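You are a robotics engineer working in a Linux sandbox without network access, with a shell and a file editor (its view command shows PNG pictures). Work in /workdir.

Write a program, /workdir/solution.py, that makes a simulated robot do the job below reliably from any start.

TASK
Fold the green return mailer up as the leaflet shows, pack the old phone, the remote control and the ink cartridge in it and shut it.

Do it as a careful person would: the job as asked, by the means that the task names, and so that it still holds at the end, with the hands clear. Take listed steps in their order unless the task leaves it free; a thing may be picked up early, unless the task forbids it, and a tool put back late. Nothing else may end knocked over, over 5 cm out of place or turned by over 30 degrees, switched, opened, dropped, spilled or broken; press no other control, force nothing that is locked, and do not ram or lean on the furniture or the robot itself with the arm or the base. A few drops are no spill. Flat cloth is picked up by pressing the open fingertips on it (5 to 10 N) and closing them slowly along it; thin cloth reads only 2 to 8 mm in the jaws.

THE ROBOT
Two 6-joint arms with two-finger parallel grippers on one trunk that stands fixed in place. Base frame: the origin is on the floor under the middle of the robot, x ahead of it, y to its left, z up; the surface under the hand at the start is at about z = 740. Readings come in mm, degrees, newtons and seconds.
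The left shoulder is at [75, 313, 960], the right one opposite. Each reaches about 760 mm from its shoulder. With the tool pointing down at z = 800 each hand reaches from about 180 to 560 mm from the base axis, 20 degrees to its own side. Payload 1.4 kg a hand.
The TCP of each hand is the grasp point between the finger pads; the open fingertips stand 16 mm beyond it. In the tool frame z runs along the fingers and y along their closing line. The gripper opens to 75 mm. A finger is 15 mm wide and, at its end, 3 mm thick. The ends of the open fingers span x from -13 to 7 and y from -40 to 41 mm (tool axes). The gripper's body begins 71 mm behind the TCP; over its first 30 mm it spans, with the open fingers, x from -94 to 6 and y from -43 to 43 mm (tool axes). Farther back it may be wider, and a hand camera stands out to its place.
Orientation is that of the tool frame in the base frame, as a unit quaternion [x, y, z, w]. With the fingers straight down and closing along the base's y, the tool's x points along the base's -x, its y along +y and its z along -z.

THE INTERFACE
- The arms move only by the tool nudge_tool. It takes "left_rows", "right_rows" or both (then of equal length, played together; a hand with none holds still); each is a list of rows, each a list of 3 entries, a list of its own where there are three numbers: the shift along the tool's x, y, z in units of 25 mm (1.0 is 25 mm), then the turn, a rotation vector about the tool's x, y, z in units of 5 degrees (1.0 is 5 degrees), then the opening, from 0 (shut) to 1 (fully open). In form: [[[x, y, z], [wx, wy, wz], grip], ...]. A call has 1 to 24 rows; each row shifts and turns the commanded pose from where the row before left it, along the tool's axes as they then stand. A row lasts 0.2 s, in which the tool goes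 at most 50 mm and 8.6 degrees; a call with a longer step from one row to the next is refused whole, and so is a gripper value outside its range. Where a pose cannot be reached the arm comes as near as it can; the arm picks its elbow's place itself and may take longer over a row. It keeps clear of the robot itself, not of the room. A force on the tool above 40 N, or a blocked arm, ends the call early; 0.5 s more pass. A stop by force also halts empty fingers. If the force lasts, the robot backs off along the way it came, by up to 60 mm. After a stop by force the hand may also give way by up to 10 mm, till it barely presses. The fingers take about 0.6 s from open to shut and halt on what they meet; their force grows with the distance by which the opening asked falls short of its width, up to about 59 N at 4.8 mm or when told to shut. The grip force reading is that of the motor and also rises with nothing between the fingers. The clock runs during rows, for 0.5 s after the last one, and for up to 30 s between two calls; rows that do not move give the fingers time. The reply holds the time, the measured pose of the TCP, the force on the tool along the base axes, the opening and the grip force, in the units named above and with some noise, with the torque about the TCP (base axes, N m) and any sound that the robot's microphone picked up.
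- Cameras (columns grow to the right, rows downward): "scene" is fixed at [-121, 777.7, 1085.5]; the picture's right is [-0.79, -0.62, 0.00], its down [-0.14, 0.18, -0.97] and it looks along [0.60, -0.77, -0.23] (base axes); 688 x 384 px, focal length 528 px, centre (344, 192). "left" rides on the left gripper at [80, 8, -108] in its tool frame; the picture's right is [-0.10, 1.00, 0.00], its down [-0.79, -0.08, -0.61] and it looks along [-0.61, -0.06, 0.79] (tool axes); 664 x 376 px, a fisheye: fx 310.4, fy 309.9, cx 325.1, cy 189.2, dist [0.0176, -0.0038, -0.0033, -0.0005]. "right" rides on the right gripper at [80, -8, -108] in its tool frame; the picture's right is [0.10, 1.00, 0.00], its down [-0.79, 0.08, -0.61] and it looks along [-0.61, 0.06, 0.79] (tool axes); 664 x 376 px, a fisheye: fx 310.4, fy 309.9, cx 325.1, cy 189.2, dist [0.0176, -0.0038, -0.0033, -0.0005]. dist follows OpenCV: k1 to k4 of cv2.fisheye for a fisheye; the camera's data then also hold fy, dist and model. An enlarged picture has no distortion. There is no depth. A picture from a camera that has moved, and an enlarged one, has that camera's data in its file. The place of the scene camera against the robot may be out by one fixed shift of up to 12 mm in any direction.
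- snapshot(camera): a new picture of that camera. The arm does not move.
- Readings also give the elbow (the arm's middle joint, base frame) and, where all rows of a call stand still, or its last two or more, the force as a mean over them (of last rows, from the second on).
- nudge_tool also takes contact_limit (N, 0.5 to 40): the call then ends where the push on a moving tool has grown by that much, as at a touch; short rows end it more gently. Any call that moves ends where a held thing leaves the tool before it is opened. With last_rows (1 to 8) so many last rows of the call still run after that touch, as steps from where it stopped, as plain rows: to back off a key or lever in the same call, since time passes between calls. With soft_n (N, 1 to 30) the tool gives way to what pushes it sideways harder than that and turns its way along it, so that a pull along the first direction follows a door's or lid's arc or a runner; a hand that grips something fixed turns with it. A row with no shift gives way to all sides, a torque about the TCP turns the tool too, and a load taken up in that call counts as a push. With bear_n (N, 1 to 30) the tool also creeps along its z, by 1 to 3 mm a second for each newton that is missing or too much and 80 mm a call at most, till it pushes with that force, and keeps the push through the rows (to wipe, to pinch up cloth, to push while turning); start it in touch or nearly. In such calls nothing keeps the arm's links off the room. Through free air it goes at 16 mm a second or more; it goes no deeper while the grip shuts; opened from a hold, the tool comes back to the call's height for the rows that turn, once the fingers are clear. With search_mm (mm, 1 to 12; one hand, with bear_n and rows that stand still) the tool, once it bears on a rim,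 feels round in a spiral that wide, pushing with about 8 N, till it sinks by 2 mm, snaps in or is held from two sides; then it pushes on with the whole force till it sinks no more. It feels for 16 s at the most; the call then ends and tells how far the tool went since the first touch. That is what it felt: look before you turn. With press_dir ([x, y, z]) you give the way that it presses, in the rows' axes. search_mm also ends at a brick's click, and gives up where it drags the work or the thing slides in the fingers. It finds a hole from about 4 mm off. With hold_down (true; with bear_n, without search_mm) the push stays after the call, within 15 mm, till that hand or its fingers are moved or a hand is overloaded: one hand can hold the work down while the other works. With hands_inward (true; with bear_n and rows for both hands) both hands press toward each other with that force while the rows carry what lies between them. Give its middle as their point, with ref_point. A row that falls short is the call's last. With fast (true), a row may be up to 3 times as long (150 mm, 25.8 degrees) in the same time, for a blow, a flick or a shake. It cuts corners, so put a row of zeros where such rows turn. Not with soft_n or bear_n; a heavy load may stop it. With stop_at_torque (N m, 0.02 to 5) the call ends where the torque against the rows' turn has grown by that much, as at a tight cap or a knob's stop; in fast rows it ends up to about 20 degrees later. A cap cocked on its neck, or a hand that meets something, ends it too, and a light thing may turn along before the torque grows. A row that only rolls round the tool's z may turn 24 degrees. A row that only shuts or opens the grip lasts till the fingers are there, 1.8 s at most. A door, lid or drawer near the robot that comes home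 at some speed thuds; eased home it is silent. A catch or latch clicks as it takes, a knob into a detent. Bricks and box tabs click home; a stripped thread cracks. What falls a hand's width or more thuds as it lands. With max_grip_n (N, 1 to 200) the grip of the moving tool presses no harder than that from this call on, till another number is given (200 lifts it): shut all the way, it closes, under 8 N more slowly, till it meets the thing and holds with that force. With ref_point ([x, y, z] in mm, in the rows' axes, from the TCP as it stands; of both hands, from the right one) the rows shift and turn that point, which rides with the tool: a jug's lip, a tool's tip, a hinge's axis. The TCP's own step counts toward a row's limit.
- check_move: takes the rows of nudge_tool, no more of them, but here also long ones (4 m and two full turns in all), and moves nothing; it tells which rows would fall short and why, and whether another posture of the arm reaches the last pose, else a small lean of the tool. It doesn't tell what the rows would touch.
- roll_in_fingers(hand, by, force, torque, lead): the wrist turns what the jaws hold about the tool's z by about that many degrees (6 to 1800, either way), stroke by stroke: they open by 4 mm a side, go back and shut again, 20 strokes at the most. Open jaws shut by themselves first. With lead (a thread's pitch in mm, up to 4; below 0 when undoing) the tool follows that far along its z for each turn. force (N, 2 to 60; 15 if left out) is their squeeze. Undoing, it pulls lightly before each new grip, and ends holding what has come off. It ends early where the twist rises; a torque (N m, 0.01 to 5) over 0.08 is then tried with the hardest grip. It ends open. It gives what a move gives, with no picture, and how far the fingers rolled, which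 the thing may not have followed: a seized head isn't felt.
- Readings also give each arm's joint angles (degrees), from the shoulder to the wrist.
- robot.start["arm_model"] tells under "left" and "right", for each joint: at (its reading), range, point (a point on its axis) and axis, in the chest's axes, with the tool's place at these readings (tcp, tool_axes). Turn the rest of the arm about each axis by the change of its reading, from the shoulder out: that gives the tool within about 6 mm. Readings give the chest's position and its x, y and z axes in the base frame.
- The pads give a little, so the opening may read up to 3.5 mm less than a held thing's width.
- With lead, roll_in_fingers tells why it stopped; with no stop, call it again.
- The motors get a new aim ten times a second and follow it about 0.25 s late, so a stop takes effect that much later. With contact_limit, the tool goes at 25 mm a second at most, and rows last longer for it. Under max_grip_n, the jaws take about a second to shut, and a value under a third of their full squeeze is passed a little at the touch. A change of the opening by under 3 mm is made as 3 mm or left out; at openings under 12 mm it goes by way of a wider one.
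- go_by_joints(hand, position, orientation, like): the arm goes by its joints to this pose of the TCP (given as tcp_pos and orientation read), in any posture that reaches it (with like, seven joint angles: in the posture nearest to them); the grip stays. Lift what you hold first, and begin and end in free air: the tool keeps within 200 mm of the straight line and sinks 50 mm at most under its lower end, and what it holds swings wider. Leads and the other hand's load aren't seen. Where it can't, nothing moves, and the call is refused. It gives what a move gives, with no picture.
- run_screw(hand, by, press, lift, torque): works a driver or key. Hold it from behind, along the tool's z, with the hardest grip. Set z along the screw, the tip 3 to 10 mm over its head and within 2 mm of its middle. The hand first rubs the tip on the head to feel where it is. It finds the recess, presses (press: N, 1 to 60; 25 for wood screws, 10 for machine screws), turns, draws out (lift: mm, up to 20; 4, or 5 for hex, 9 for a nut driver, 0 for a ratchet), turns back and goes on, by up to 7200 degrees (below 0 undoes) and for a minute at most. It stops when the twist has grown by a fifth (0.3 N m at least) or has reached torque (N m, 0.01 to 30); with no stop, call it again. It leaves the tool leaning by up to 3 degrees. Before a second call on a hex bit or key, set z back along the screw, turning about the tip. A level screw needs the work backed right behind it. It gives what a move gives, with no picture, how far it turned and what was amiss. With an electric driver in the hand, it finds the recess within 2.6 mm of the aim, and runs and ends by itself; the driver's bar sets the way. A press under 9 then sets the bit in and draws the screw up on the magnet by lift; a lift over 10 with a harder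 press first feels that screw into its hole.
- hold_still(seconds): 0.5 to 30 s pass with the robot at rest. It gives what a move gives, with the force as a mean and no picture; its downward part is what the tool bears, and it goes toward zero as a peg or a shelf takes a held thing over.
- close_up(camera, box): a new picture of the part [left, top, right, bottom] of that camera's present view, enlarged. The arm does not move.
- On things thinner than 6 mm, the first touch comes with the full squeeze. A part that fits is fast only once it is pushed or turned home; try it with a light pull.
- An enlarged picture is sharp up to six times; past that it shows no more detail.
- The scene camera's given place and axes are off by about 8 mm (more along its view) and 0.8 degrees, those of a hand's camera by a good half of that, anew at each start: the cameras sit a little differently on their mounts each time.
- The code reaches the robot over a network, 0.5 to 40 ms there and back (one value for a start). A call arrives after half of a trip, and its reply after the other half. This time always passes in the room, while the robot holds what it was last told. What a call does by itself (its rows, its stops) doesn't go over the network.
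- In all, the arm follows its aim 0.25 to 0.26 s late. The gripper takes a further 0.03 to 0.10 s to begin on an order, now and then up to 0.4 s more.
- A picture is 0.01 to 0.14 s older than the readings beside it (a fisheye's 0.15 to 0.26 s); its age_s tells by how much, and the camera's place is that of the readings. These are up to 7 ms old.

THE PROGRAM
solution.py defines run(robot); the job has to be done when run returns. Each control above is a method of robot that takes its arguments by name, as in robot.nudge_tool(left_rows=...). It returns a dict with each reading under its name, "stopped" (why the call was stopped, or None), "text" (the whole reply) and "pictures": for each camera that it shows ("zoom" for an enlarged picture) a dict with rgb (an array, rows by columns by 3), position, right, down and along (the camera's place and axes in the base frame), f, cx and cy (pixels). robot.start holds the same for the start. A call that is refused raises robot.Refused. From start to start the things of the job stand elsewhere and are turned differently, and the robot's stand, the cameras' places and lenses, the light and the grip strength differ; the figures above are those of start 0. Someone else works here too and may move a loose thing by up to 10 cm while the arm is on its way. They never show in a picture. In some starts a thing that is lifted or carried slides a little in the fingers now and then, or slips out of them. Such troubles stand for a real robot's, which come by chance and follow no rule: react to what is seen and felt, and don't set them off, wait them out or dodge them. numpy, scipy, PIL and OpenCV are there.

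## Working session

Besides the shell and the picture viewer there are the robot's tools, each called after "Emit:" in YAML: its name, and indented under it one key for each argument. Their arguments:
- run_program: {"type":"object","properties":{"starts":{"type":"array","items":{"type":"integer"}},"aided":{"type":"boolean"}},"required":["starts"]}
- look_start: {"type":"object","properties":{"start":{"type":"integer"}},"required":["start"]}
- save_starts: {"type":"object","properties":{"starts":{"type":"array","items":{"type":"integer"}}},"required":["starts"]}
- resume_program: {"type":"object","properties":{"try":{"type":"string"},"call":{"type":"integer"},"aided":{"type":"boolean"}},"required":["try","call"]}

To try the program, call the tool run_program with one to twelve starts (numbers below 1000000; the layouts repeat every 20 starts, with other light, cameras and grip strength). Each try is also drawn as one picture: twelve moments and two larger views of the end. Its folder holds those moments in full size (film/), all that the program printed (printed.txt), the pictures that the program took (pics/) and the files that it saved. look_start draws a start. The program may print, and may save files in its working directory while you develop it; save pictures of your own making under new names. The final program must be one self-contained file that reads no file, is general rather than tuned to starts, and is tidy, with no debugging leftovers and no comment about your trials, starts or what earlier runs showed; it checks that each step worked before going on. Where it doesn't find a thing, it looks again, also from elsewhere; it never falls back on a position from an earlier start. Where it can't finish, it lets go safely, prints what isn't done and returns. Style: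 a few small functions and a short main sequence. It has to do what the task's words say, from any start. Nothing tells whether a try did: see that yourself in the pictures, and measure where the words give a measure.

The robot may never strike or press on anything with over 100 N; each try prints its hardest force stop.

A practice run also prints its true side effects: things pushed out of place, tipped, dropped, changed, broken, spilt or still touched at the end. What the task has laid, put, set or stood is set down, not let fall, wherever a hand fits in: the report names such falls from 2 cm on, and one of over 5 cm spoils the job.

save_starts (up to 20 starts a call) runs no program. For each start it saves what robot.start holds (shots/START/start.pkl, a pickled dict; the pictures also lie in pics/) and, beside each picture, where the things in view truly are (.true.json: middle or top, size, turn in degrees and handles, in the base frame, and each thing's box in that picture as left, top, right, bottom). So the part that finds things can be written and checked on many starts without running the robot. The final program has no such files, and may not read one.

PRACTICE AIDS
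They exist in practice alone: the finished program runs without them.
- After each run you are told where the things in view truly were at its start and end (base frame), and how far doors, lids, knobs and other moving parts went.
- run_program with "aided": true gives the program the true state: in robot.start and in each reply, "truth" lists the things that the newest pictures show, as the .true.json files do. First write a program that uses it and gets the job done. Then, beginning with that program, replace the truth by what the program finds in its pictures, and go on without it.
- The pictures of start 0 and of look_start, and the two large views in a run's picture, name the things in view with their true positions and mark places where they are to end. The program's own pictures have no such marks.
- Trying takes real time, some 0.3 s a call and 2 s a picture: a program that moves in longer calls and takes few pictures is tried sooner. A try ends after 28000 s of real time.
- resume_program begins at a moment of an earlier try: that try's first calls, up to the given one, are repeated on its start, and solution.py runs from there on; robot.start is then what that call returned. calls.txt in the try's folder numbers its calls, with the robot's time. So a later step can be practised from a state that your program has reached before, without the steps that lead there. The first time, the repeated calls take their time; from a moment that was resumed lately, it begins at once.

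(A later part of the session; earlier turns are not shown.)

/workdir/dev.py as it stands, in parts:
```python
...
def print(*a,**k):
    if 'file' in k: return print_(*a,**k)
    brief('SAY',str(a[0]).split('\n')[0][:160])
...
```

Emit:
run_program:
  starts: [340,341,342,343,344,345,346,347,348,349,350,351]

```text
start 340: the program ran to its end; ended at 1419 s after 1501 calls; force stops 0; side effects: none; picture: runs/123_start340/film.png
truly, at the start (base frame, mm): green return mailer middle [399.0, 29.0, 741.0], turned -89.0 degrees; old phone middle [619.0, -201.0, 748.0], turned 136.0 degrees; green return mailer inside top [403.0, 29.0, 743.0], turned -89.0 degrees; remote control middle [452.0, 342.0, 748.0], turned -117.0 degrees; ink cartridge middle [598.0, 289.0, 748.0], turned -86.0 degrees; green return mailer right front ear middle [310.0, -93.0, 741.0], turned to -0.0 degrees (shut 90.0, open 0.0); green return mailer left inner wall middle [394.0, 243.0, 741.0], turned to 0.0 degrees (shut 90.0, open 0.0); green return mailer left wall top middle [395.0, 204.0, 741.0], turned to 0.0 degrees (shut 90.0, open 0.0); green return mailer right outer wall middle [402.0, -106.0, 741.0], turned to -0.0 degrees (shut 90.0, open 0.0); green return mailer right wall top middle [403.0, -146.0, 741.0], turned to 0.0 degrees (shut 90.0, open 0.0); green return mailer front wall middle [306.0, 27.0, 741.0], turned to -0.0 degrees (shut 90.0, open 0.0); green return mailer left outer wall middle [396.0, 164.0, 741.0], turned to -0.0 degrees (shut 90.0, open 0.0); green return mailer left front ear middle [305.0, 147.0, 741.0], turned to -0.0 degrees (shut 90.0, open 0.0); green return mailer right inner wall middle [404.0, -185.0, 741.0], turned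 to 0.0 degrees (shut 90.0, open 0.0); green return mailer right back ear middle [493.0, -89.0, 741.0], turned to 0.0 degrees (shut 90.0, open 0.0); green return mailer left back ear middle [488.0, 151.0, 741.0], turned to 0.0 degrees (shut 90.0, open 0.0)
truly, at the end (base frame, mm): green return mailer left wall top middle [352.0, 66.0, 814.0], turned to 92.6 degrees (shut 90.0, open 0.0); green return mailer right wall top middle [357.0, -124.0, 814.0], turned to 91.9 degrees (shut 90.0, open 0.0); green return mailer left outer wall middle [352.0, 69.0, 778.0], turned to 89.6 degrees (shut 90.0, open 0.0); green return mailer left lid wing middle [354.0, 57.0, 785.0], turned to 92.2 degrees (shut 90.0, open 0.0); green return mailer left inner wall middle [352.0, 62.0, 778.0], turned to 86.8 degrees (shut 90.0, open 0.0); green return mailer right outer wall middle [357.0, -128.0, 778.0], turned to 89.6 degrees (shut 90.0, open 0.0); green return mailer right inner wall middle [356.0, -121.0, 778.0], turned to 87.6 degrees (shut 90.0, open 0.0); green return mailer lid middle [355.0, -29.0, 812.0], turned to 91.4 degrees (shut 90.0, open 0.0); green return mailer front wall middle [297.0, -31.0, 778.0], turned to 89.3 degrees (shut 90.0, open 0.0)
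truly, parts that move: green return mailer right front ear turns from 90 (shut) to 0 (open) degrees: -0 at the start, -6.2 to 151.2 on the way, 89.5 at the end; green return mailer left inner wall turns from 90 (shut) to 0 (open) degrees: 0 at the start, -0.1 to 139.6 on the way, 86.8 at the end; green return mailer left wall top turns from 90 (shut) to 0 (open) degrees: 0 at the start, -0.6 to 94.6 on the way, 92.6 at the end; green return mailer right outer wall turns from 90 (shut) to 0 (open) degrees: -0 at the start, -0.1 to 90.4 on the way, 89.6 at the end; green return mailer right wall top turns from 90 (shut) to 0 (open) degrees: 0 at the start, -0.5 to 94.7 on the way, 91.9 at the end; green return mailer front wall turns from 90 (shut) to 0 (open) degrees: -0 at the start, -0 to 138.1 on the way, 89.3 at the end; green return mailer left outer wall turns from 90 (shut) to 0 (open) degrees: -0 at the start, -0.3 to 90.4 on the way, 89.6 at the end; green return mailer left front ear turns from 90 (shut) to 0 (open) degrees: -0 at the start, -6.2 to 150.6 on the way, 89.5 at the end
folding the right back ear: the flap did not come up
The mailer is folded, packed and shut.

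start 341: the program ran to its end; ended at 1378 s after 1439 calls; force stops 0; side effects: none; picture: runs/123_start341/film.png
truly, at the start (base frame, mm): green return mailer middle [392.0, 81.0, 741.0], turned -103.0 degrees; old phone middle [602.0, -239.0, 748.0], turned -180.0 degrees; green return mailer inside top [396.0, 80.0, 743.0], turned -103.0 degrees; remote control middle [671.0, 296.0, 748.0], turned -8.0 degrees; ink cartridge middle [573.0, 279.0, 748.0], turned -143.0 degrees; green return mailer left front ear middle [329.0, 218.0, 741.0], turned to -0.0 degrees (shut 90.0, open 0.0); green return mailer right wall top middle [353.0, -90.0, 741.0], turned to 0.0 degrees (shut 90.0, open 0.0); green return mailer right inner wall middle [345.0, -128.0, 741.0], turned to 0.0 degrees (shut 90.0, open 0.0); green return mailer right outer wall middle [362.0, -51.0, 741.0], turned to -0.0 degrees (shut 90.0, open 0.0); green return mailer right front ear middle [276.0, -16.0, 741.0], turned to -0.0 degrees (shut 90.0, open 0.0); green return mailer left outer wall middle [422.0, 212.0, 741.0], turned to -0.0 degrees (shut 90.0, open 0.0); green return mailer left wall top middle [430.0, 251.0, 741.0], turned to 0.0 degrees (shut 90.0, open 0.0); green return mailer front wall middle [301.0, 101.0, 741.0], turned to -0.0 degrees (shut 90.0, open 0.0); green return mailer left inner wall middle [439.0, 289.0, 741.0], turned to 0.0 degrees (shut 90.0, open 0.0); green return mailer right back ear middle [455.0, -57.0, 741.0], turned to 0.0 degrees (shut 90.0, open 0.0); green return mailer left back ear middle [508.0, 178.0, 741.0], turned to 0.0 degrees (shut 90.0, open 0.0)
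truly, at the end (base frame, mm): green return mailer left wall top middle [355.0, 55.0, 814.0], turned to 91.2 degrees (shut 90.0, open 0.0); green return mailer right wall top middle [365.0, -135.0, 814.0], turned to 93.1 degrees (shut 90.0, open 0.0); green return mailer left outer wall middle [355.0, 59.0, 778.0], turned to 89.6 degrees (shut 90.0, open 0.0); green return mailer right outer wall middle [365.0, -138.0, 778.0], turned to 89.6 degrees (shut 90.0, open 0.0); green return mailer left lid wing middle [358.0, 45.0, 785.0], turned to 94.3 degrees (shut 90.0, open 0.0); green return mailer left inner wall middle [356.0, 52.0, 778.0], turned to 88.3 degrees (shut 90.0, open 0.0); green return mailer right lid wing middle [366.0, -125.0, 785.0], turned to 93.8 degrees (shut 90.0, open 0.0); green return mailer right inner wall middle [365.0, -131.0, 778.0], turned to 86.3 degrees (shut 90.0, open 0.0); green return mailer lid middle [360.0, -40.0, 812.0], turned to 91.4 degrees (shut 90.0, open 0.0); green return mailer front wall middle [303.0, -42.0, 778.0], turned to 89.3 degrees (shut 90.0, open 0.0)
truly, parts that move: green return mailer left front ear turns from 90 (shut) to 0 (open) degrees: -0 at the start, -6.5 to 150.1 on the way, 89.5 at the end; green return mailer right wall top turns from 90 (shut) to 0 (open) degrees: 0 at the start, -0.6 to 94.8 on the way, 93.1 at the end; green return mailer right inner wall turns from 90 (shut) to 0 (open) degrees: 0 at the start, -0.1 to 139.8 on the way, 86.3 at the end; green return mailer right outer wall turns from 90 (shut) to 0 (open) degrees: -0 at the start, -0.1 to 90.4 on the way, 89.6 at the end; green return mailer right front ear turns from 90 (shut) to 0 (open) degrees: -0 at the start,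 -6.5 to 150.7 on the way, 89.5 at the end; green return mailer left outer wall turns from 90 (shut) to 0 (open) degrees: -0 at the start, -0.1 to 90.4 on the way, 89.6 at the end; green return mailer left wall top turns from 90 (shut) to 0 (open) degrees: 0 at the start, -0.7 to 94.2 on the way, 91.2 at the end; green return mailer front wall turns from 90 (shut) to 0 (open) degrees: -0 at the start, -0 to 138.3 on the way, 89.3 at the end
The mailer is folded, packed and shut.

start 342: the program ran to its end; ended at 1458 s after 1545 calls; force stops 0; side effects: none; picture: runs/123_start342/film.png
truly, at the start (base frame, mm): green return mailer middle [355.0, -13.0, 741.0], turned -114.0 degrees; old phone middle [601.0, -368.0, 748.0], turned -53.0 degrees; green return mailer inside top [359.0, -15.0, 743.0], turned -114.0 degrees; remote control middle [576.0, 179.0, 748.0], turned -107.0 degrees; ink cartridge middle [332.0, 256.0, 748.0], turned 120.0 degrees; green return mailer right front ear middle [223.0, -87.0, 741.0], turned to -0.0 degrees (shut 90.0, open 0.0); green return mailer left front ear middle [320.0, 133.0, 741.0], turned to -0.0 degrees (shut 90.0, open 0.0); green return mailer right outer wall middle [301.0, -137.0, 741.0], turned to -0.0 degrees (shut 90.0, open 0.0); green return mailer right wall top middle [285.0, -174.0, 741.0], turned to 0.0 degrees (shut 90.0, open 0.0); green return mailer right inner wall middle [269.0, -209.0, 741.0], turned to 0.0 degrees (shut 90.0, open 0.0); green return mailer front wall middle [270.0, 24.0, 741.0], turned to -0.0 degrees (shut 90.0, open 0.0); green return mailer left outer wall middle [409.0, 110.0, 741.0], turned to -0.0 degrees (shut 90.0, open 0.0); green return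 mailer left wall top middle [425.0, 147.0, 741.0], turned to 0.0 degrees (shut 90.0, open 0.0); green return mailer right back ear middle [391.0, -160.0, 741.0], turned to 0.0 degrees (shut 90.0, open 0.0); green return mailer left inner wall middle [441.0, 183.0, 741.0], turned to 0.0 degrees (shut 90.0, open 0.0); green return mailer back wall middle [440.0, -51.0, 741.0], turned to -0.0 degrees (shut 90.0, open 0.0)
truly, at the end (base frame, mm): green return mailer left wall top middle [356.0, 68.0, 815.0], turned to 89.6 degrees (shut 90.0, open 0.0); green return mailer right wall top middle [372.0, -121.0, 814.0], turned to 91.7 degrees (shut 90.0, open 0.0); green return mailer left outer wall middle [355.0, 72.0, 778.0], turned to 89.6 degrees (shut 90.0, open 0.0); green return mailer left inner wall middle [356.0, 64.0, 779.0], turned to 89.8 degrees (shut 90.0, open 0.0); green return mailer right outer wall middle [373.0, -125.0, 778.0], turned to 89.6 degrees (shut 90.0, open 0.0); green return mailer right lid wing middle [373.0, -112.0, 785.0], turned to 92.4 degrees (shut 90.0, open 0.0); green return mailer right inner wall middle [372.0, -118.0, 778.0], turned to 87.8 degrees (shut 90.0, open 0.0); green return mailer lid middle [364.0, -27.0, 812.0], turned to 91.4 degrees (shut 90.0, open 0.0); green return mailer front wall middle [307.0, -32.0, 778.0], turned to 89.3 degrees (shut 90.0, open 0.0); bottle cap middle [528.0, 472.0, 734.0], turned -94.0 degrees
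truly, parts that move: green return mailer right front ear turns from 90 (shut) to 0 (open) degrees: -0 at the start, -8.4 to 150.5 on the way, 89.5 at the end; green return mailer left front ear turns from 90 (shut) to 0 (open) degrees: -0 at the start, -8.4 to 150.2 on the way, 89.5 at the end; green return mailer right outer wall turns from 90 (shut) to 0 (open) degrees: -0 at the start, -0.2 to 90.3 on the way, 89.6 at the end; green return mailer right wall top turns from 90 (shut) to 0 (open) degrees: 0 at the start, -0.4 to 94.9 on the way, 91.7 at the end; green return mailer right inner wall turns from 90 (shut) to 0 (open) degrees: 0 at the start, -0.1 to 136.7 on the way, 87.8 at the end; green return mailer front wall turns from 90 (shut) to 0 (open) degrees: -0 at the start, -0 to 139.2 on the way, 89.3 at the end; green return mailer left outer wall turns from 90 (shut) to 0 (open) degrees: -0 at the start, -0.1 to 90.4 on the way, 89.6 at the end; green return mailer left wall top turns from 90 (shut) to 0 (open) degrees: 0 at the start, -0.5 to 91.8 on the way, 89.6 at the end
packing the old phone: the old phone slipped out
The mailer is folded, packed and shut.

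start 343: the program ran to its end; ended at 1436 s after 1496 calls; force stops 0; side effects: none; picture: runs/123_start343/film.png
truly, at the start (base frame, mm): green return mailer middle [330.0, 10.0, 741.0], turned -81.0 degrees; old phone middle [653.0, -357.0, 748.0], turned -98.0 degrees; green return mailer inside top [334.0, 10.0, 743.0], turned -81.0 degrees; remote control middle [652.0, 151.0, 748.0], turned -155.0 degrees; ink cartridge middle [517.0, 244.0, 748.0], turned 69.0 degrees; green return mailer left back ear middle [401.0, 143.0, 741.0], turned to 0.0 degrees (shut 90.0, open 0.0); green return mailer left wall top middle [301.0, 182.0, 741.0], turned to 0.0 degrees (shut 90.0, open 0.0); green return mailer left inner wall middle [295.0, 221.0, 741.0], turned to 0.0 degrees (shut 90.0, open 0.0); green return mailer left outer wall middle [308.0, 143.0, 741.0], turned to -0.0 degrees (shut 90.0, open 0.0); green return mailer left lid wing middle [493.0, 152.0, 741.0], turned to 0.0 degrees (shut 90.0, open 0.0); green return mailer right front ear middle [259.0, -124.0, 741.0], turned to -0.0 degrees (shut 90.0, open 0.0); green return mailer back wall middle [422.0, 25.0, 741.0], turned to -0.0 degrees (shut 90.0, open 0.0); green return mailer left front ear middle [220.0, 114.0, 741.0], turned to -0.0 degrees (shut 90.0, open 0.0); green return mailer right outer wall middle [351.0, -123.0, 741.0], turned to -0.0 degrees (shut 90.0, open 0.0); green return mailer front wall middle [238.0, -5.0, 741.0], turned to -0.0 degrees (shut 90.0, open 0.0); green return mailer right wall top middle [358.0, -163.0, 741.0], turned to 0.0 degrees (shut 90.0, open 0.0)
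truly, at the end (base frame, mm): green return mailer right wall top middle [373.0, -133.0, 814.0], turned to 93.0 degrees (shut 90.0, open 0.0); green return mailer left wall top middle [362.0, 57.0, 814.0], turned to 90.8 degrees (shut 90.0, open 0.0); green return mailer right outer wall middle [374.0, -137.0, 778.0], turned to 89.6 degrees (shut 90.0, open 0.0); green return mailer right lid wing middle [375.0, -123.0, 785.0], turned to 94.3 degrees (shut 90.0, open 0.0); green return mailer right inner wall middle [373.0, -129.0, 778.0], turned to 86.4 degrees (shut 90.0, open 0.0); green return mailer left outer wall middle [362.0, 60.0, 778.0], turned to 89.6 degrees (shut 90.0, open 0.0); green return mailer left lid wing middle [364.0, 49.0, 785.0], turned to 90.0 degrees (shut 90.0, open 0.0); green return mailer left inner wall middle [362.0, 53.0, 778.0], turned to 88.6 degrees (shut 90.0, open 0.0); green return mailer lid middle [368.0, -38.0, 812.0], turned to 91.4 degrees (shut 90.0, open 0.0); green return mailer front wall middle [311.0, -42.0, 778.0], turned to 89.3 degrees (shut 90.0, open 0.0); green return mailer back wall middle [423.0, -35.0, 778.0], turned to 91.0 degrees (shut 90.0, open 0.0); bottle cap middle [578.0, 472.0, 734.0], turned -94.0 degrees
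truly, parts that move: green return mailer left back ear turns from 90 (shut) to 0 (open) degrees: 0 at the start, -0.1 to 153.9 on the way, 89.5 at the end; green return mailer left wall top turns from 90 (shut) to 0 (open) degrees: 0 at the start, -0.4 to 94.2 on the way, 90.8 at the end; green return mailer left inner wall turns from 90 (shut) to 0 (open) degrees: 0 at the start, -0.1 to 134.4 on the way, 88.6 at the end; green return mailer left outer wall turns from 90 (shut) to 0 (open) degrees: -0 at the start, -0.1 to 90.4 on the way, 89.6 at the end; green return mailer left lid wing turns from 90 (shut) to 0 (open) degrees: 0 at the start, 0 to 151.2 on the way, 90 at the end; green return mailer right front ear turns from 90 (shut) to 0 (open) degrees: -0 at the start, -8.2 to 150.5 on the way, 89.5 at the end; green return mailer back wall turns from 90 (shut) to 0 (open) degrees: -0 at the start, -0.1 to 91.1 on the way, 91 at the end; green return mailer left front ear turns from 90 (shut) to 0 (open) degrees: -0 at the start, -8.2 to 150 on the way, 89.5 at the end
The mailer is folded, packed and shut.

start 344: the program ran to its end; ended at 1392 s after 1440 calls; force stops 0; side effects: none; picture: runs/123_start344/film.png
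truly, at the start (base frame, mm): green return mailer middle [380.0, -180.0, 741.0], turned -65.0 degrees; old phone middle [570.0, -357.0, 748.0], turned -164.0 degrees; green return mailer inside top [384.0, -178.0, 743.0], turned -65.0 degrees; remote control middle [659.0, 109.0, 748.0], turned -158.0 degrees; ink cartridge middle [497.0, 125.0, 748.0], turned -62.0 degrees; green return mailer front wall middle [296.0, -219.0, 741.0], turned to -0.0 degrees (shut 90.0, open 0.0); green return mailer right front ear middle [347.0, -327.0, 741.0], turned to -0.0 degrees (shut 90.0, open 0.0); green return mailer right outer wall middle [437.0, -302.0, 741.0], turned to -0.0 degrees (shut 90.0, open 0.0); green return mailer left front ear middle [247.0, -109.0, 741.0], turned to -0.0 degrees (shut 90.0, open 0.0); green return mailer right wall top middle [454.0, -339.0, 741.0], turned to 0.0 degrees (shut 90.0, open 0.0); green return mailer back wall middle [465.0, -141.0, 741.0], turned to -0.0 degrees (shut 90.0, open 0.0); green return mailer left outer wall middle [324.0, -57.0, 741.0], turned to -0.0 degrees (shut 90.0, open 0.0); green return mailer right back ear middle [514.0, -251.0, 741.0], turned to 0.0 degrees (shut 90.0, open 0.0); green return mailer right inner wall middle [470.0, -374.0, 741.0], turned to 0.0 degrees (shut 90.0, open 0.0); green return mailer left wall top middle [307.0, -21.0, 741.0], turned to 0.0 degrees (shut 90.0, open 0.0); green return mailer left back ear middle [413.0, -32.0, 741.0], turned to 0.0 degrees (shut 90.0, open 0.0)
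truly, at the end (base frame, mm): green return mailer middle [364.0, -57.0, 741.0], turned -87.0 degrees; green return mailer left wall top middle [359.0, 38.0, 814.0], turned to 92.6 degrees (shut 90.0, open 0.0); green return mailer right wall top middle [369.0, -152.0, 814.0], turned to 91.7 degrees (shut 90.0, open 0.0); green return mailer left outer wall middle [359.0, 41.0, 778.0], turned to 89.6 degrees (shut 90.0, open 0.0); green return mailer right outer wall middle [369.0, -155.0, 778.0], turned to 89.6 degrees (shut 90.0, open 0.0); green return mailer left lid wing middle [361.0, 28.0, 785.0], turned to 93.5 degrees (shut 90.0, open 0.0); green return mailer left inner wall middle [359.0, 34.0, 778.0], turned to 86.8 degrees (shut 90.0, open 0.0); green return mailer right lid wing middle [370.0, -143.0, 785.0], turned to 92.3 degrees (shut 90.0, open 0.0); green return mailer right inner wall middle [369.0, -148.0, 778.0], turned to 87.8 degrees (shut 90.0, open 0.0); green return mailer lid middle [364.0, -57.0, 812.0], turned to 91.4 degrees (shut 90.0, open 0.0); green return mailer front wall middle [307.0, -60.0, 778.0], turned to 89.3 degrees (shut 90.0, open 0.0); green return mailer back wall middle [420.0, -54.0, 778.0], turned to 91.0 degrees (shut 90.0, open 0.0); bottle cap middle [578.0, 422.0, 734.0], turned -94.0 degrees
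truly, parts that move: green return mailer front wall turns from 90 (shut) to 0 (open) degrees: -0 at the start, -0 to 138.6 on the way, 89.3 at the end; green return mailer right front ear turns from 90 (shut) to 0 (open) degrees: -0 at the start, -7.1 to 150.1 on the way, 89.5 at the end; green return mailer right outer wall turns from 90 (shut) to 0 (open) degrees: -0 at the start, -0.1 to 90.3 on the way, 89.6 at the end; green return mailer left front ear turns from 90 (shut) to 0 (open) degrees: -0 at the start, -7.1 to 150.5 on the way, 89.5 at the end; green return mailer right wall top turns from 90 (shut) to 0 (open) degrees: 0 at the start, -0.6 to 94.9 on the way, 91.7 at the end; green return mailer back wall turns from 90 (shut) to 0 (open) degrees: -0 at the start, -0.1 to 91.1 on the way, 91 at the end; green return mailer left outer wall turns from 90 (shut) to 0 (open) degrees: -0 at the start, -0.1 to 90.4 on the way, 89.6 at the end; green return mailer right back ear turns from 90 (shut) to 0 (open) degrees: 0 at the start, 0 to 153.3 on the way, 89.5 at the end
The mailer is folded, packed and shut.

start 345: the program ran to its end; ended at 1389 s after 1470 calls; force stops 0; side effects: none; picture: runs/123_start345/film.png
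truly, at the start (base frame, mm): green return mailer middle [303.0, 58.0, 741.0], turned -92.0 degrees; old phone middle [527.0, -242.0, 748.0], turned -64.0 degrees; green return mailer inside top [307.0, 57.0, 743.0], turned -92.0 degrees; remote control middle [517.0, 308.0, 748.0], turned -3.0 degrees; ink cartridge middle [599.0, 212.0, 748.0], turned -90.0 degrees; green return mailer right outer wall middle [298.0, -77.0, 741.0], turned to -0.0 degrees (shut 90.0, open 0.0); green return mailer right wall top middle [297.0, -117.0, 741.0], turned to 0.0 degrees (shut 90.0, open 0.0); green return mailer right front ear middle [207.0, -59.0, 741.0], turned to -0.0 degrees (shut 90.0, open 0.0); green return mailer right inner wall middle [295.0, -156.0, 741.0], turned to 0.0 degrees (shut 90.0, open 0.0); green return mailer right back ear middle [390.0, -66.0, 741.0], turned to 0.0 degrees (shut 90.0, open 0.0); green return mailer front wall middle [211.0, 61.0, 741.0], turned to -0.0 degrees (shut 90.0, open 0.0); green return mailer back wall middle [397.0, 54.0, 741.0], turned to -0.0 degrees (shut 90.0, open 0.0); green return mailer right lid wing middle [483.0, -63.0, 741.0], turned to 0.0 degrees (shut 90.0, open 0.0); green return mailer lid middle [488.0, 51.0, 741.0], turned to -0.0 degrees (shut 90.0, open 0.0); green return mailer left front ear middle [216.0, 181.0, 741.0], turned to -0.0 degrees (shut 90.0, open 0.0); green return mailer left outer wall middle [308.0, 192.0, 741.0], turned to -0.0 degrees (shut 90.0, open 0.0)
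truly, at the end (base frame, mm): green return mailer right wall top middle [371.0, -128.0, 815.0], turned to 89.4 degrees (shut 90.0, open 0.0); green return mailer left wall top middle [358.0, 62.0, 814.0], turned to 91.8 degrees (shut 90.0, open 0.0); green return mailer right outer wall middle [371.0, -131.0, 778.0], turned to 89.6 degrees (shut 90.0, open 0.0); green return mailer left outer wall middle [358.0, 66.0, 778.0], turned to 89.6 degrees (shut 90.0, open 0.0); green return mailer right lid wing middle [373.0, -119.0, 785.0], turned to 91.6 degrees (shut 90.0, open 0.0); green return mailer left lid wing middle [361.0, 53.0, 785.0], turned to 92.5 degrees (shut 90.0, open 0.0); green return mailer right inner wall middle [371.0, -124.0, 779.0], turned to 90.0 degrees (shut 90.0, open 0.0); green return mailer left inner wall middle [359.0, 58.0, 778.0], turned to 87.7 degrees (shut 90.0, open 0.0); green return mailer lid middle [365.0, -33.0, 812.0], turned to 91.4 degrees (shut 90.0, open 0.0); green return mailer front wall middle [308.0, -37.0, 778.0], turned to 89.3 degrees (shut 90.0, open 0.0)
truly, parts that move: green return mailer right outer wall turns from 90 (shut) to 0 (open) degrees: -0 at the start, -0.1 to 90.4 on the way, 89.6 at the end; green return mailer right wall top turns from 90 (shut) to 0 (open) degrees: 0 at the start, -0.5 to 91.1 on the way, 89.4 at the end; green return mailer right front ear turns from 90 (shut) to 0 (open) degrees: -0 at the start, -5.9 to 150.6 on the way, 89.5 at the end; green return mailer right inner wall turns from 90 (shut) to 0 (open) degrees: 0 at the start, 0 to 139.7 on the way, 90 at the end; green return mailer right back ear turns from 90 (shut) to 0 (open) degrees: 0 at the start, -0.1 to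 155.1 on the way, 89.5 at the end; green return mailer front wall turns from 90 (shut) to 0 (open) degrees: -0 at the start, -0 to 138 on the way, 89.3 at the end; green return mailer back wall turns from 90 (shut) to 0 (open) degrees: -0 at the start, -0.1 to 91.1 on the way, 91 at the end; green return mailer right lid wing turns from 90 (shut) to 0 (open) degrees: 0 at the start, -0.6 to 153.7 on the way, 91.6 at the end
folding the left back ear: the flap did not come up
The mailer is folded, packed and shut.

start 346: the program ran to its end; ended at 1392 s after 1456 calls; force stops 0; side effects: none; picture: runs/123_start346/film.png
truly, at the start (base frame, mm): green return mailer middle [313.0, 6.0, 741.0], turned -61.0 degrees; old phone middle [629.0, -238.0, 748.0], turned 159.0 degrees; green return mailer inside top [317.0, 8.0, 743.0], turned -61.0 degrees; remote control middle [650.0, 249.0, 748.0], turned -158.0 degrees; ink cartridge middle [526.0, 288.0, 748.0], turned -43.0 degrees; green return mailer right front ear middle [291.0, -144.0, 741.0], turned to -0.0 degrees (shut 90.0, open 0.0); green return mailer left back ear middle [336.0, 155.0, 741.0], turned to 0.0 degrees (shut 90.0, open 0.0); green return mailer right outer wall middle [378.0, -113.0, 741.0], turned to -0.0 degrees (shut 90.0, open 0.0); green return mailer right wall top middle [397.0, -148.0, 741.0], turned to 0.0 degrees (shut 90.0, open 0.0); green return mailer left lid wing middle [420.0, 194.0, 741.0], turned to 0.0 degrees (shut 90.0, open 0.0); green return mailer right inner wall middle [416.0, -182.0, 741.0], turned to 0.0 degrees (shut 90.0, open 0.0); green return mailer left wall top middle [229.0, 159.0, 741.0], turned to 0.0 degrees (shut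 90.0, open 0.0); green return mailer front wall middle [232.0, -39.0, 741.0], turned to -0.0 degrees (shut 90.0, open 0.0); green return mailer left outer wall middle [248.0, 124.0, 741.0], turned to -0.0 degrees (shut 90.0, open 0.0); green return mailer left inner wall middle [210.0, 193.0, 741.0], turned to 0.0 degrees (shut 90.0, open 0.0); green return mailer right back ear middle [451.0, -56.0, 741.0], turned to 0.0 degrees (shut 90.0, open 0.0)
truly, at the end (base frame, mm): green return mailer right wall top middle [373.0, -122.0, 814.0], turned to 92.7 degrees (shut 90.0, open 0.0); green return mailer left wall top middle [357.0, 68.0, 814.0], turned to 91.6 degrees (shut 90.0, open 0.0); green return mailer right outer wall middle [373.0, -125.0, 778.0], turned to 89.6 degrees (shut 90.0, open 0.0); green return mailer left outer wall middle [357.0, 71.0, 778.0], turned to 89.6 degrees (shut 90.0, open 0.0); green return mailer right lid wing middle [374.0, -113.0, 785.0], turned to 90.9 degrees (shut 90.0, open 0.0); green return mailer left lid wing middle [360.0, 59.0, 785.0], turned to 91.8 degrees (shut 90.0, open 0.0); green return mailer right inner wall middle [373.0, -118.0, 778.0], turned to 86.7 degrees (shut 90.0, open 0.0); green return mailer left inner wall middle [358.0, 64.0, 778.0], turned to 87.8 degrees (shut 90.0, open 0.0); green return mailer lid middle [365.0, -27.0, 812.0], turned to 91.4 degrees (shut 90.0, open 0.0); green return mailer front wall middle [308.0, -32.0, 778.0], turned to 89.3 degrees (shut 90.0, open 0.0); green return mailer back wall middle [421.0, -23.0, 778.0], turned to 91.0 degrees (shut 90.0, open 0.0)
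truly, parts that move: green return mailer right front ear turns from 90 (shut) to 0 (open) degrees: -0 at the start, -6.3 to 150 on the way, 89.5 at the end; green return mailer left back ear turns from 90 (shut) to 0 (open) degrees: 0 at the start, 0 to 154.5 on the way, 89.5 at the end; green return mailer right outer wall turns from 90 (shut) to 0 (open) degrees: -0 at the start, -0.1 to 90.4 on the way, 89.6 at the end; green return mailer right wall top turns from 90 (shut) to 0 (open) degrees: 0 at the start, -0.6 to 94.5 on the way, 92.7 at the end; green return mailer left lid wing turns from 90 (shut) to 0 (open) degrees: 0 at the start, 0 to 153.9 on the way, 91.8 at the end; green return mailer right inner wall turns from 90 (shut) to 0 (open) degrees: 0 at the start, -0.1 to 138.7 on the way, 86.7 at the end; green return mailer left wall top turns from 90 (shut) to 0 (open) degrees: 0 at the start, -0.5 to 94.9 on the way, 91.6 at the end; green return mailer front wall turns from 90 (shut) to 0 (open) degrees: -0 at the start, -0 to 138.2 on the way, 89.3 at the end
The mailer is folded, packed and shut.

start 347: the program ran to its end; ended at 1441 s after 1488 calls; force stops 0; side effects: none; picture: runs/123_start347/film.png
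truly, at the start (base frame, mm): green return mailer middle [264.0, 58.0, 741.0], turned -95.0 degrees; old phone middle [537.0, -281.0, 748.0], turned 79.0 degrees; green return mailer inside top [268.0, 57.0, 743.0], turned -95.0 degrees; remote control middle [474.0, 246.0, 748.0], turned -80.0 degrees; ink cartridge middle [591.0, 260.0, 748.0], turned -15.0 degrees; green return mailer right back ear middle [345.0, -70.0, 741.0], turned to 0.0 degrees (shut 90.0, open 0.0); green return mailer left back ear middle [367.0, 169.0, 741.0], turned to 0.0 degrees (shut 90.0, open 0.0); green return mailer left outer wall middle [277.0, 192.0, 741.0], turned to -0.0 degrees (shut 90.0, open 0.0); green return mailer right outer wall middle [252.0, -77.0, 741.0], turned to -0.0 degrees (shut 90.0, open 0.0); green return mailer left wall top middle [280.0, 232.0, 741.0], turned to 0.0 degrees (shut 90.0, open 0.0); green return mailer right wall top middle [248.0, -116.0, 741.0], turned to 0.0 degrees (shut 90.0, open 0.0); green return mailer left inner wall middle [284.0, 271.0, 741.0], turned to 0.0 degrees (shut 90.0, open 0.0); green return mailer right lid wing middle [437.0, -73.0, 741.0], turned to 0.0 degrees (shut 90.0, open 0.0); green return mailer right inner wall middle [245.0, -155.0, 741.0], turned to 0.0 degrees (shut 90.0, open 0.0); green return mailer left lid wing middle [458.0, 155.0, 741.0], turned to 0.0 degrees (shut 90.0, open 0.0); green return mailer back wall middle [357.0, 49.0, 741.0], turned to -0.0 degrees (shut 90.0, open 0.0)
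truly, at the end (base frame, mm): green return mailer left wall top middle [353.0, 62.0, 814.0], turned to 92.9 degrees (shut 90.0, open 0.0); green return mailer right wall top middle [358.0, -129.0, 814.0], turned to 91.8 degrees (shut 90.0, open 0.0); green return mailer left outer wall middle [353.0, 65.0, 778.0], turned to 89.6 degrees (shut 90.0, open 0.0); green return mailer left lid wing middle [355.0, 52.0, 785.0], turned to 92.9 degrees (shut 90.0, open 0.0); green return mailer left inner wall middle [353.0, 58.0, 778.0], turned to 86.5 degrees (shut 90.0, open 0.0); green return mailer right outer wall middle [358.0, -132.0, 778.0], turned to 89.6 degrees (shut 90.0, open 0.0); green return mailer right lid wing middle [359.0, -119.0, 785.0], turned to 92.6 degrees (shut 90.0, open 0.0); green return mailer right inner wall middle [358.0, -125.0, 778.0], turned to 87.6 degrees (shut 90.0, open 0.0); green return mailer lid middle [356.0, -33.0, 812.0], turned to 91.4 degrees (shut 90.0, open 0.0); green return mailer front wall middle [299.0, -35.0, 778.0], turned to 89.3 degrees (shut 90.0, open 0.0); bottle cap middle [528.0, 472.0, 734.0], turned -94.0 degrees
truly, parts that move: green return mailer right back ear turns from 90 (shut) to 0 (open) degrees: 0 at the start, 0 to 153 on the way, 89.5 at the end; green return mailer left back ear turns from 90 (shut) to 0 (open) degrees: 0 at the start, 0 to 152.4 on the way, 89.5 at the end; green return mailer left outer wall turns from 90 (shut) to 0 (open) degrees: -0 at the start, -0.2 to 90.4 on the way, 89.6 at the end; green return mailer right outer wall turns from 90 (shut) to 0 (open) degrees: -0 at the start, -0.1 to 90.4 on the way, 89.6 at the end; green return mailer left wall top turns from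 90 (shut) to 0 (open) degrees: 0 at the start, -0.4 to 94.8 on the way, 92.9 at the end; green return mailer right wall top turns from 90 (shut) to 0 (open) degrees: 0 at the start, -0.6 to 94.8 on the way, 91.8 at the end; green return mailer left inner wall turns from 90 (shut) to 0 (open) degrees: 0 at the start, 0 to 139.5 on the way, 86.5 at the end; green return mailer right lid wing turns from 90 (shut) to 0 (open) degrees: 0 at the start, 0 to 155.3 on the way, 92.6 at the end
packing the remote control: the remote control slipped out
The mailer is folded, packed and shut.

start 348: the program ran to its end; ended at 1444 s after 1487 calls; force stops 1, the hardest at 40 N; side effects: none; picture: runs/123_start348/film.png
truly, at the start (base frame, mm): green return mailer middle [300.0, -52.0, 741.0], turned -96.0 degrees; old phone middle [430.0, -414.0, 748.0], turned -105.0 degrees; green return mailer inside top [304.0, -53.0, 743.0], turned -96.0 degrees; remote control middle [564.0, 163.0, 748.0], turned -142.0 degrees; ink cartridge middle [450.0, 211.0, 748.0], turned -149.0 degrees; green return mailer right outer wall middle [286.0, -187.0, 741.0], turned to -0.0 degrees (shut 90.0, open 0.0); green return mailer right wall top middle [281.0, -226.0, 741.0], turned to 0.0 degrees (shut 90.0, open 0.0); green return mailer right back ear middle [378.0, -182.0, 741.0], turned to 0.0 degrees (shut 90.0, open 0.0); green return mailer right front ear middle [196.0, -162.0, 741.0], turned to -0.0 degrees (shut 90.0, open 0.0); green return mailer right inner wall middle [277.0, -265.0, 741.0], turned to 0.0 degrees (shut 90.0, open 0.0); green return mailer back wall middle [393.0, -62.0, 741.0], turned to -0.0 degrees (shut 90.0, open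 0.0); green return mailer front wall middle [208.0, -43.0, 741.0], turned to -0.0 degrees (shut 90.0, open 0.0); green return mailer right lid wing middle [471.0, -185.0, 741.0], turned to 0.0 degrees (shut 90.0, open 0.0); green return mailer lid middle [483.0, -72.0, 741.0], turned to -0.0 degrees (shut 90.0, open 0.0); green return mailer left back ear middle [404.0, 57.0, 741.0], turned to 0.0 degrees (shut 90.0, open 0.0); green return mailer left outer wall middle [314.0, 82.0, 741.0], turned to -0.0 degrees (shut 90.0, open 0.0)
truly, at the end (base frame, mm): green return mailer left wall top middle [362.0, 34.0, 814.0], turned to 91.9 degrees (shut 90.0, open 0.0); green return mailer right wall top middle [375.0, -156.0, 814.0], turned to 91.7 degrees (shut 90.0, open 0.0); green return mailer left outer wall middle [361.0, 37.0, 778.0], turned to 89.6 degrees (shut 90.0, open 0.0); green return mailer right outer wall middle [375.0, -159.0, 778.0], turned to 89.6 degrees (shut 90.0, open 0.0); green return mailer left lid wing middle [364.0, 24.0, 785.0], turned to 94.1 degrees (shut 90.0, open 0.0); green return mailer left inner wall middle [362.0, 30.0, 778.0], turned to 87.5 degrees (shut 90.0, open 0.0); green return mailer right lid wing middle [376.0, -147.0, 785.0], turned to 92.1 degrees (shut 90.0, open 0.0); green return mailer right inner wall middle [375.0, -152.0, 778.0], turned to 87.7 degrees (shut 90.0, open 0.0); green return mailer lid middle [369.0, -61.0, 812.0], turned to 91.4 degrees (shut 90.0, open 0.0); green return mailer front wall middle [312.0, -65.0, 778.0], turned to 89.3 degrees (shut 90.0, open 0.0); green return mailer back wall middle [424.0, -57.0, 778.0], turned to 91.0 degrees (shut 90.0, open 0.0); bottle cap middle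 [528.0, 422.0, 734.0], turned -94.0 degrees
truly, parts that move: green return mailer right outer wall turns from 90 (shut) to 0 (open) degrees: -0 at the start, -0.1 to 90.4 on the way, 89.6 at the end; green return mailer right wall top turns from 90 (shut) to 0 (open) degrees: 0 at the start, -0.6 to 94.8 on the way, 91.7 at the end; green return mailer right back ear turns from 90 (shut) to 0 (open) degrees: 0 at the start, 0 to 152.9 on the way, 89.5 at the end; green return mailer right front ear turns from 90 (shut) to 0 (open) degrees: -0 at the start, -9 to 150.5 on the way, 89.5 at the end; green return mailer right inner wall turns from 90 (shut) to 0 (open) degrees: 0 at the start, -0.1 to 136.7 on the way, 87.7 at the end; green return mailer back wall turns from 90 (shut) to 0 (open) degrees: -0 at the start, -0.1 to 91.1 on the way, 91 at the end; green return mailer front wall turns from 90 (shut) to 0 (open) degrees: -0 at the start, -0 to 139.5 on the way, 89.3 at the end; green return mailer right lid wing turns from 90 (shut) to 0 (open) degrees: 0 at the start, 0 to 158.7 on the way, 92.1 at the end
The mailer is folded, packed and shut.

start 349: the program ran to its end; ended at 1450 s after 1501 calls; force stops 1, the hardest at 40 N; side effects: none; picture: runs/123_start349/film.png
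truly, at the start (base frame, mm): green return mailer middle [310.0, 79.0, 741.0], turned -105.0 degrees; old phone middle [497.0, -174.0, 748.0], turned 57.0 degrees; green return mailer inside top [314.0, 78.0, 743.0], turned -105.0 degrees; remote control middle [530.0, 267.0, 748.0], turned -145.0 degrees; ink cartridge middle [656.0, 276.0, 748.0], turned -36.0 degrees; green return mailer right outer wall middle [274.0, -52.0, 741.0], turned to -0.0 degrees (shut 90.0, open 0.0); green return mailer right wall top middle [264.0, -90.0, 741.0], turned to 0.0 degrees (shut 90.0, open 0.0); green return mailer left front ear middle [254.0, 219.0, 741.0], turned to -0.0 degrees (shut 90.0, open 0.0); green return mailer left wall top middle [357.0, 247.0, 741.0], turned to 0.0 degrees (shut 90.0, open 0.0); green return mailer left inner wall middle [367.0, 285.0, 741.0], turned to 0.0 degrees (shut 90.0, open 0.0); green return mailer left outer wall middle [346.0, 209.0, 741.0], turned to -0.0 degrees (shut 90.0, open 0.0); green return mailer right inner wall middle [253.0, -128.0, 741.0], turned to 0.0 degrees (shut 90.0, open 0.0); green return mailer right front ear middle [190.0, -13.0, 741.0], turned to -0.0 degrees (shut 90.0, open 0.0); green return mailer right back ear middle [367.0, -62.0, 741.0], turned to 0.0 degrees (shut 90.0, open 0.0); green return mailer front wall middle [221.0, 103.0, 741.0], turned to -0.0 degrees (shut 90.0, open 0.0); green return mailer back wall middle [400.0, 54.0, 741.0], turned to -0.0 degrees (shut 90.0, open 0.0)
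truly, at the end (base frame, mm): green return mailer left wall top middle [360.0, 58.0, 814.0], turned to 91.6 degrees (shut 90.0, open 0.0); green return mailer right wall top middle [375.0, -132.0, 814.0], turned to 92.1 degrees (shut 90.0, open 0.0); green return mailer left outer wall middle [359.0, 61.0, 778.0], turned to 89.6 degrees (shut 90.0, open 0.0); green return mailer left inner wall middle [360.0, 54.0, 778.0], turned to 87.8 degrees (shut 90.0, open 0.0); green return mailer right outer wall middle [376.0, -135.0, 778.0], turned to 89.6 degrees (shut 90.0, open 0.0); green return mailer right lid wing middle [377.0, -123.0, 785.0], turned to 91.0 degrees (shut 90.0, open 0.0); green return mailer right inner wall middle [375.0, -128.0, 778.0], turned to 87.3 degrees (shut 90.0, open 0.0); green return mailer lid middle [368.0, -37.0, 812.0], turned to 91.4 degrees (shut 90.0, open 0.0); green return mailer front wall middle [311.0, -42.0, 778.0], turned to 89.3 degrees (shut 90.0, open 0.0)
truly, parts that move: green return mailer right outer wall turns from 90 (shut) to 0 (open) degrees: -0 at the start, -0.2 to 90.4 on the way, 89.6 at the end; green return mailer right wall top turns from 90 (shut) to 0 (open) degrees: 0 at the start, -0.4 to 94.2 on the way, 92.1 at the end; green return mailer left front ear turns from 90 (shut) to 0 (open) degrees: -0 at the start, -5.9 to 150.8 on the way, 89.5 at the end; green return mailer left wall top turns from 90 (shut) to 0 (open) degrees: 0 at the start, -1.1 to 94.8 on the way, 91.6 at the end; green return mailer left inner wall turns from 90 (shut) to 0 (open) degrees: 0 at the start, -0.1 to 134.8 on the way, 87.8 at the end; green return mailer left outer wall turns from 90 (shut) to 0 (open) degrees: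 -0 at the start, -0.1 to 90.3 on the way, 89.6 at the end; green return mailer right inner wall turns from 90 (shut) to 0 (open) degrees: 0 at the start, -0.1 to 141 on the way, 87.3 at the end; green return mailer right front ear turns from 90 (shut) to 0 (open) degrees: -0 at the start, -5.9 to 150.7 on the way, 89.5 at the end
folding the left back ear: a move was cut short: stopped in row 8 (left hand): the force on the tool passed its limit at 40 N (the readings are from after the stop); the commanded pose is now the measured one
The mailer is folded, packed and shut.

start 350: the program ran to its end; ended at 1383 s after 1445 calls; force stops 1, the hardest at 40 N; side effects: none; picture: runs/123_start350/film.png
truly, at the start (base frame, mm): green return mailer middle [329.0, -31.0, 741.0], turned -107.0 degrees; old phone middle [501.0, -300.0, 748.0], turned 172.0 degrees; green return mailer inside top [332.0, -32.0, 743.0], turned -107.0 degrees; remote control middle [564.0, 98.0, 748.0], turned 65.0 degrees; ink cartridge middle [600.0, 306.0, 748.0], turned -106.0 degrees; green return mailer right back ear middle [381.0, -173.0, 741.0], turned to 0.0 degrees (shut 90.0, open 0.0); green return mailer right outer wall middle [289.0, -160.0, 741.0], turned to -0.0 degrees (shut 90.0, open 0.0); green return mailer right wall top middle [277.0, -198.0, 741.0], turned to 0.0 degrees (shut 90.0, open 0.0); green return mailer right lid wing middle [471.0, -194.0, 741.0], turned to 0.0 degrees (shut 90.0, open 0.0); green return mailer right inner wall middle [266.0, -235.0, 741.0], turned to 0.0 degrees (shut 90.0, open 0.0); green return mailer back wall middle [418.0, -58.0, 741.0], turned to -0.0 degrees (shut 90.0, open 0.0); green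 return mailer right front ear middle [206.0, -119.0, 741.0], turned to -0.0 degrees (shut 90.0, open 0.0); green return mailer lid middle [505.0, -85.0, 741.0], turned to -0.0 degrees (shut 90.0, open 0.0); green return mailer front wall middle [240.0, -4.0, 741.0], turned to -0.0 degrees (shut 90.0, open 0.0); green return mailer tuck flap middle [589.0, -111.0, 741.0], turned to -0.0 degrees (shut 90.0, open 0.0); green return mailer left back ear middle [451.0, 57.0, 741.0], turned to 0.0 degrees (shut 90.0, open 0.0)
truly, at the end (base frame, mm): green return mailer right wall top middle [364.0, -130.0, 814.0], turned to 91.6 degrees (shut 90.0, open 0.0); green return mailer left wall top middle [351.0, 60.0, 814.0], turned to 91.2 degrees (shut 90.0, open 0.0); green return mailer right outer wall middle [364.0, -134.0, 778.0], turned to 89.6 degrees (shut 90.0, open 0.0); green return mailer left outer wall middle [350.0, 63.0, 778.0], turned to 89.6 degrees (shut 90.0, open 0.0); green return mailer right lid wing middle [366.0, -122.0, 785.0], turned to 91.0 degrees (shut 90.0, open 0.0); green return mailer right inner wall middle [364.0, -127.0, 778.0], turned to 87.9 degrees (shut 90.0, open 0.0); green return mailer left inner wall middle [351.0, 56.0, 778.0], turned to 88.2 degrees (shut 90.0, open 0.0); green return mailer lid middle [358.0, -35.0, 812.0], turned to 91.4 degrees (shut 90.0, open 0.0); green return mailer front wall middle [301.0, -39.0, 778.0], turned to 89.3 degrees (shut 90.0, open 0.0)
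truly, parts that move: green return mailer right back ear turns from 90 (shut) to 0 (open) degrees: 0 at the start, 0 to 151.9 on the way, 89.5 at the end; green return mailer right outer wall turns from 90 (shut) to 0 (open) degrees: -0 at the start, -0.1 to 90.3 on the way, 89.6 at the end; green return mailer right wall top turns from 90 (shut) to 0 (open) degrees: 0 at the start, -0.4 to 94.9 on the way, 91.6 at the end; green return mailer right lid wing turns from 90 (shut) to 0 (open) degrees: 0 at the start, 0 to 152.6 on the way, 91 at the end; green return mailer right inner wall turns from 90 (shut) to 0 (open) degrees: 0 at the start, 0 to 134.7 on the way, 87.9 at the end; green return mailer back wall turns from 90 (shut) to 0 (open) degrees: -0 at the start, -0.1 to 91.1 on the way, 91 at the end; green return mailer right front ear turns from 90 (shut) to 0 (open) degrees: -0 at the start, -5 to 150.6 on the way, 89.5 at the end; green return mailer lid turns from 90 (shut) to 0 (open) degrees: -0 at the start, -23.9 to 91.4 on the way, 91.4 at the end
The mailer is folded, packed and shut.

start 351: the program ran to its end; ended at 1473 s after 1538 calls; force stops 1, the hardest at 40 N; side effects: none; picture: runs/123_start351/film.png
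truly, at the start (base frame, mm): green return mailer middle [383.0, -56.0, 741.0], turned -125.0 degrees; old phone middle [651.0, -279.0, 748.0], turned -20.0 degrees; green return mailer inside top [386.0, -58.0, 743.0], turned -125.0 degrees; remote control middle [487.0, 238.0, 748.0], turned -98.0 degrees; ink cartridge middle [611.0, 208.0, 748.0], turned -76.0 degrees; green return mailer right outer wall middle [305.0, -166.0, 741.0], turned to -0.0 degrees (shut 90.0, open 0.0); green return mailer right front ear middle [238.0, -101.0, 741.0], turned to -0.0 degrees (shut 90.0, open 0.0); green return mailer right wall top middle [282.0, -198.0, 741.0], turned to 0.0 degrees (shut 90.0, open 0.0); green return mailer right back ear middle [388.0, -207.0, 741.0], turned to 0.0 degrees (shut 90.0, open 0.0); green return mailer right inner wall middle [259.0, -230.0, 741.0], turned to 0.0 degrees (shut 90.0, open 0.0); green return mailer front wall middle [307.0, -2.0, 741.0], turned to -0.0 degrees (shut 90.0, open 0.0); green return mailer back wall middle [459.0, -110.0, 741.0], turned to -0.0 degrees (shut 90.0, open 0.0); green return mailer right lid wing middle [467.0, -255.0, 741.0], turned to 0.0 degrees (shut 90.0, open 0.0); green return mailer left front ear middle [378.0, 95.0, 741.0], turned to -0.0 degrees (shut 90.0, open 0.0); green return mailer lid middle [533.0, -163.0, 741.0], turned to -0.0 degrees (shut 90.0, open 0.0); green return mailer left outer wall middle [461.0, 54.0, 741.0], turned to -0.0 degrees (shut 90.0, open 0.0)
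truly, at the end (base frame, mm): green return mailer right wall top middle [368.0, -131.0, 814.0], turned to 93.0 degrees (shut 90.0, open 0.0); green return mailer left wall top middle [353.0, 59.0, 814.0], turned to 91.7 degrees (shut 90.0, open 0.0); green return mailer right outer wall middle [368.0, -134.0, 778.0], turned to 89.6 degrees (shut 90.0, open 0.0); green return mailer left outer wall middle [352.0, 62.0, 778.0], turned to 89.6 degrees (shut 90.0, open 0.0); green return mailer right lid wing middle [369.0, -122.0, 785.0], turned to 90.9 degrees (shut 90.0, open 0.0); green return mailer right inner wall middle [367.0, -127.0, 778.0], turned to 86.4 degrees (shut 90.0, open 0.0); green return mailer left lid wing middle [355.0, 51.0, 785.0], turned to 90.5 degrees (shut 90.0, open 0.0); green return mailer left inner wall middle [353.0, 55.0, 778.0], turned to 87.7 degrees (shut 90.0, open 0.0); green return mailer lid middle [360.0, -36.0, 812.0], turned to 91.4 degrees (shut 90.0, open 0.0); green return mailer front wall middle [303.0, -41.0, 778.0], turned to 89.3 degrees (shut 90.0, open 0.0); green return mailer back wall middle [416.0, -32.0, 778.0], turned to 91.0 degrees (shut 90.0, open 0.0)
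truly, parts that move: green return mailer right outer wall turns from 90 (shut) to 0 (open) degrees: -0 at the start, -0.1 to 90.4 on the way, 89.6 at the end; green return mailer right front ear turns from 90 (shut) to 0 (open) degrees: -0 at the start, -5.7 to 149.2 on the way, 89.5 at the end; green return mailer right wall top turns from 90 (shut) to 0 (open) degrees: 0 at the start, -0.5 to 94.6 on the way, 93 at the end; green return mailer right back ear turns from 90 (shut) to 0 (open) degrees: 0 at the start, 0 to 152.3 on the way, 89.5 at the end; green return mailer right inner wall turns from 90 (shut) to 0 (open) degrees: 0 at the start, -0.1 to 138.8 on the way, 86.4 at the end; green return mailer front wall turns from 90 (shut) to 0 (open) degrees: -0 at the start, -0 to 137.8 on the way, 89.3 at the end; green return mailer back wall turns from 90 (shut) to 0 (open) degrees: -0 at the start, -0.1 to 91.1 on the way, 91 at the end; green return mailer right lid wing turns from 90 (shut) to 0 (open) degrees: 0 at the start, 0 to 152.5 on the way, 90.9 at the end
folding the front wall: a move was cut short: stopped in row 1 (left hand): the force on the tool passed its limit at 40 N (the readings are from after the stop); the commanded pose is now the measured one
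The mailer is folded, packed and shut.
```

```bash
cd /workdir && ls runs/123_start340 runs/123_start340/film && ls runs/123_start340/pics | grep png | tail -32 | tr '\n' ' '; cat mont.py; python3 -c "
import cv2;print(cv2.imread('runs/123_start340/film.png').shape)"; cat runs/123_start340/pics/$(ls runs/123_start340/pics | grep json | tail -1) | head -c 600
```

```text
runs/123_start340:
calls.txt
film
film.png
pics
printed.txt
solution.py

runs/123_start340/film:
00_0s.png
01_48s.png
02_81s.png
03_137s.png
04_205s.png
05_349s.png
06_483s.png
07_701s.png
08_822s.png
09_1012s.png
10_1185s.png
11_1419s.png
189_right.png 194_right.png 200_right.png 204_right.png 210_right.png 215_right.png 221_right.png 307_left.png 309_right.png 376_left.png 378_right.png 415_left.png 417_right.png 489_left.png 491_right.png 534_left.png 536_right.png 576_left.png 578_right.png 659_left.png 661_right.png 744_left.png 746_right.png 787_right.png 870_right.png 882_left.png 884_right.png 899_left.png 979_left.png 991_left.png 993_right.png 999_left.png import sys
from PIL import Image, ImageDraw
def mont(files, out, cols=2, scale=1.0):
    ims=[Image.open(f).convert('RGB') for f in files]
    ims=[i.resize((int(i.width*scale),int(i.height*scale)),Image.LANCZOS) for i in ims]
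    w=max(i.width for i in ims); h=max(i.height for i in ims)
    rows=(len(ims)+cols-1)//cols
    W=Image.new('RGB',(w*cols,h*rows))
    for k,(i,f) in enumerate(zip(ims,files)):
        W.paste(i,((k%cols)*w,(k//cols)*h))
        ImageDraw.Draw(W).text(((k%cols)*w+3,(k//cols)*h+3),f.split('/')[-1][:-4],fill=(255,255,0))
    W.save(out)
if __name__=='__main__':
    mont(sys.argv[4:],sys.argv[1],int(sys.argv[2]),float(sys.argv[3]))
(1000, 1280, 3)
{"position": [206.1, 235.2, 1073.7], "right": [0.0877, 0.9958, 0.0274], "down": [0.8083, -0.0872, 0.5823], "along": [0.5822, -0.0289, -0.8125], "f": 310.4, "cx": 325.1, "cy": 189.2, "fy": 309.9, "dist": [0.0176, -0.0038, -0.0033, -0.0005], "model": "fisheye", "age_s": 0.222}
```

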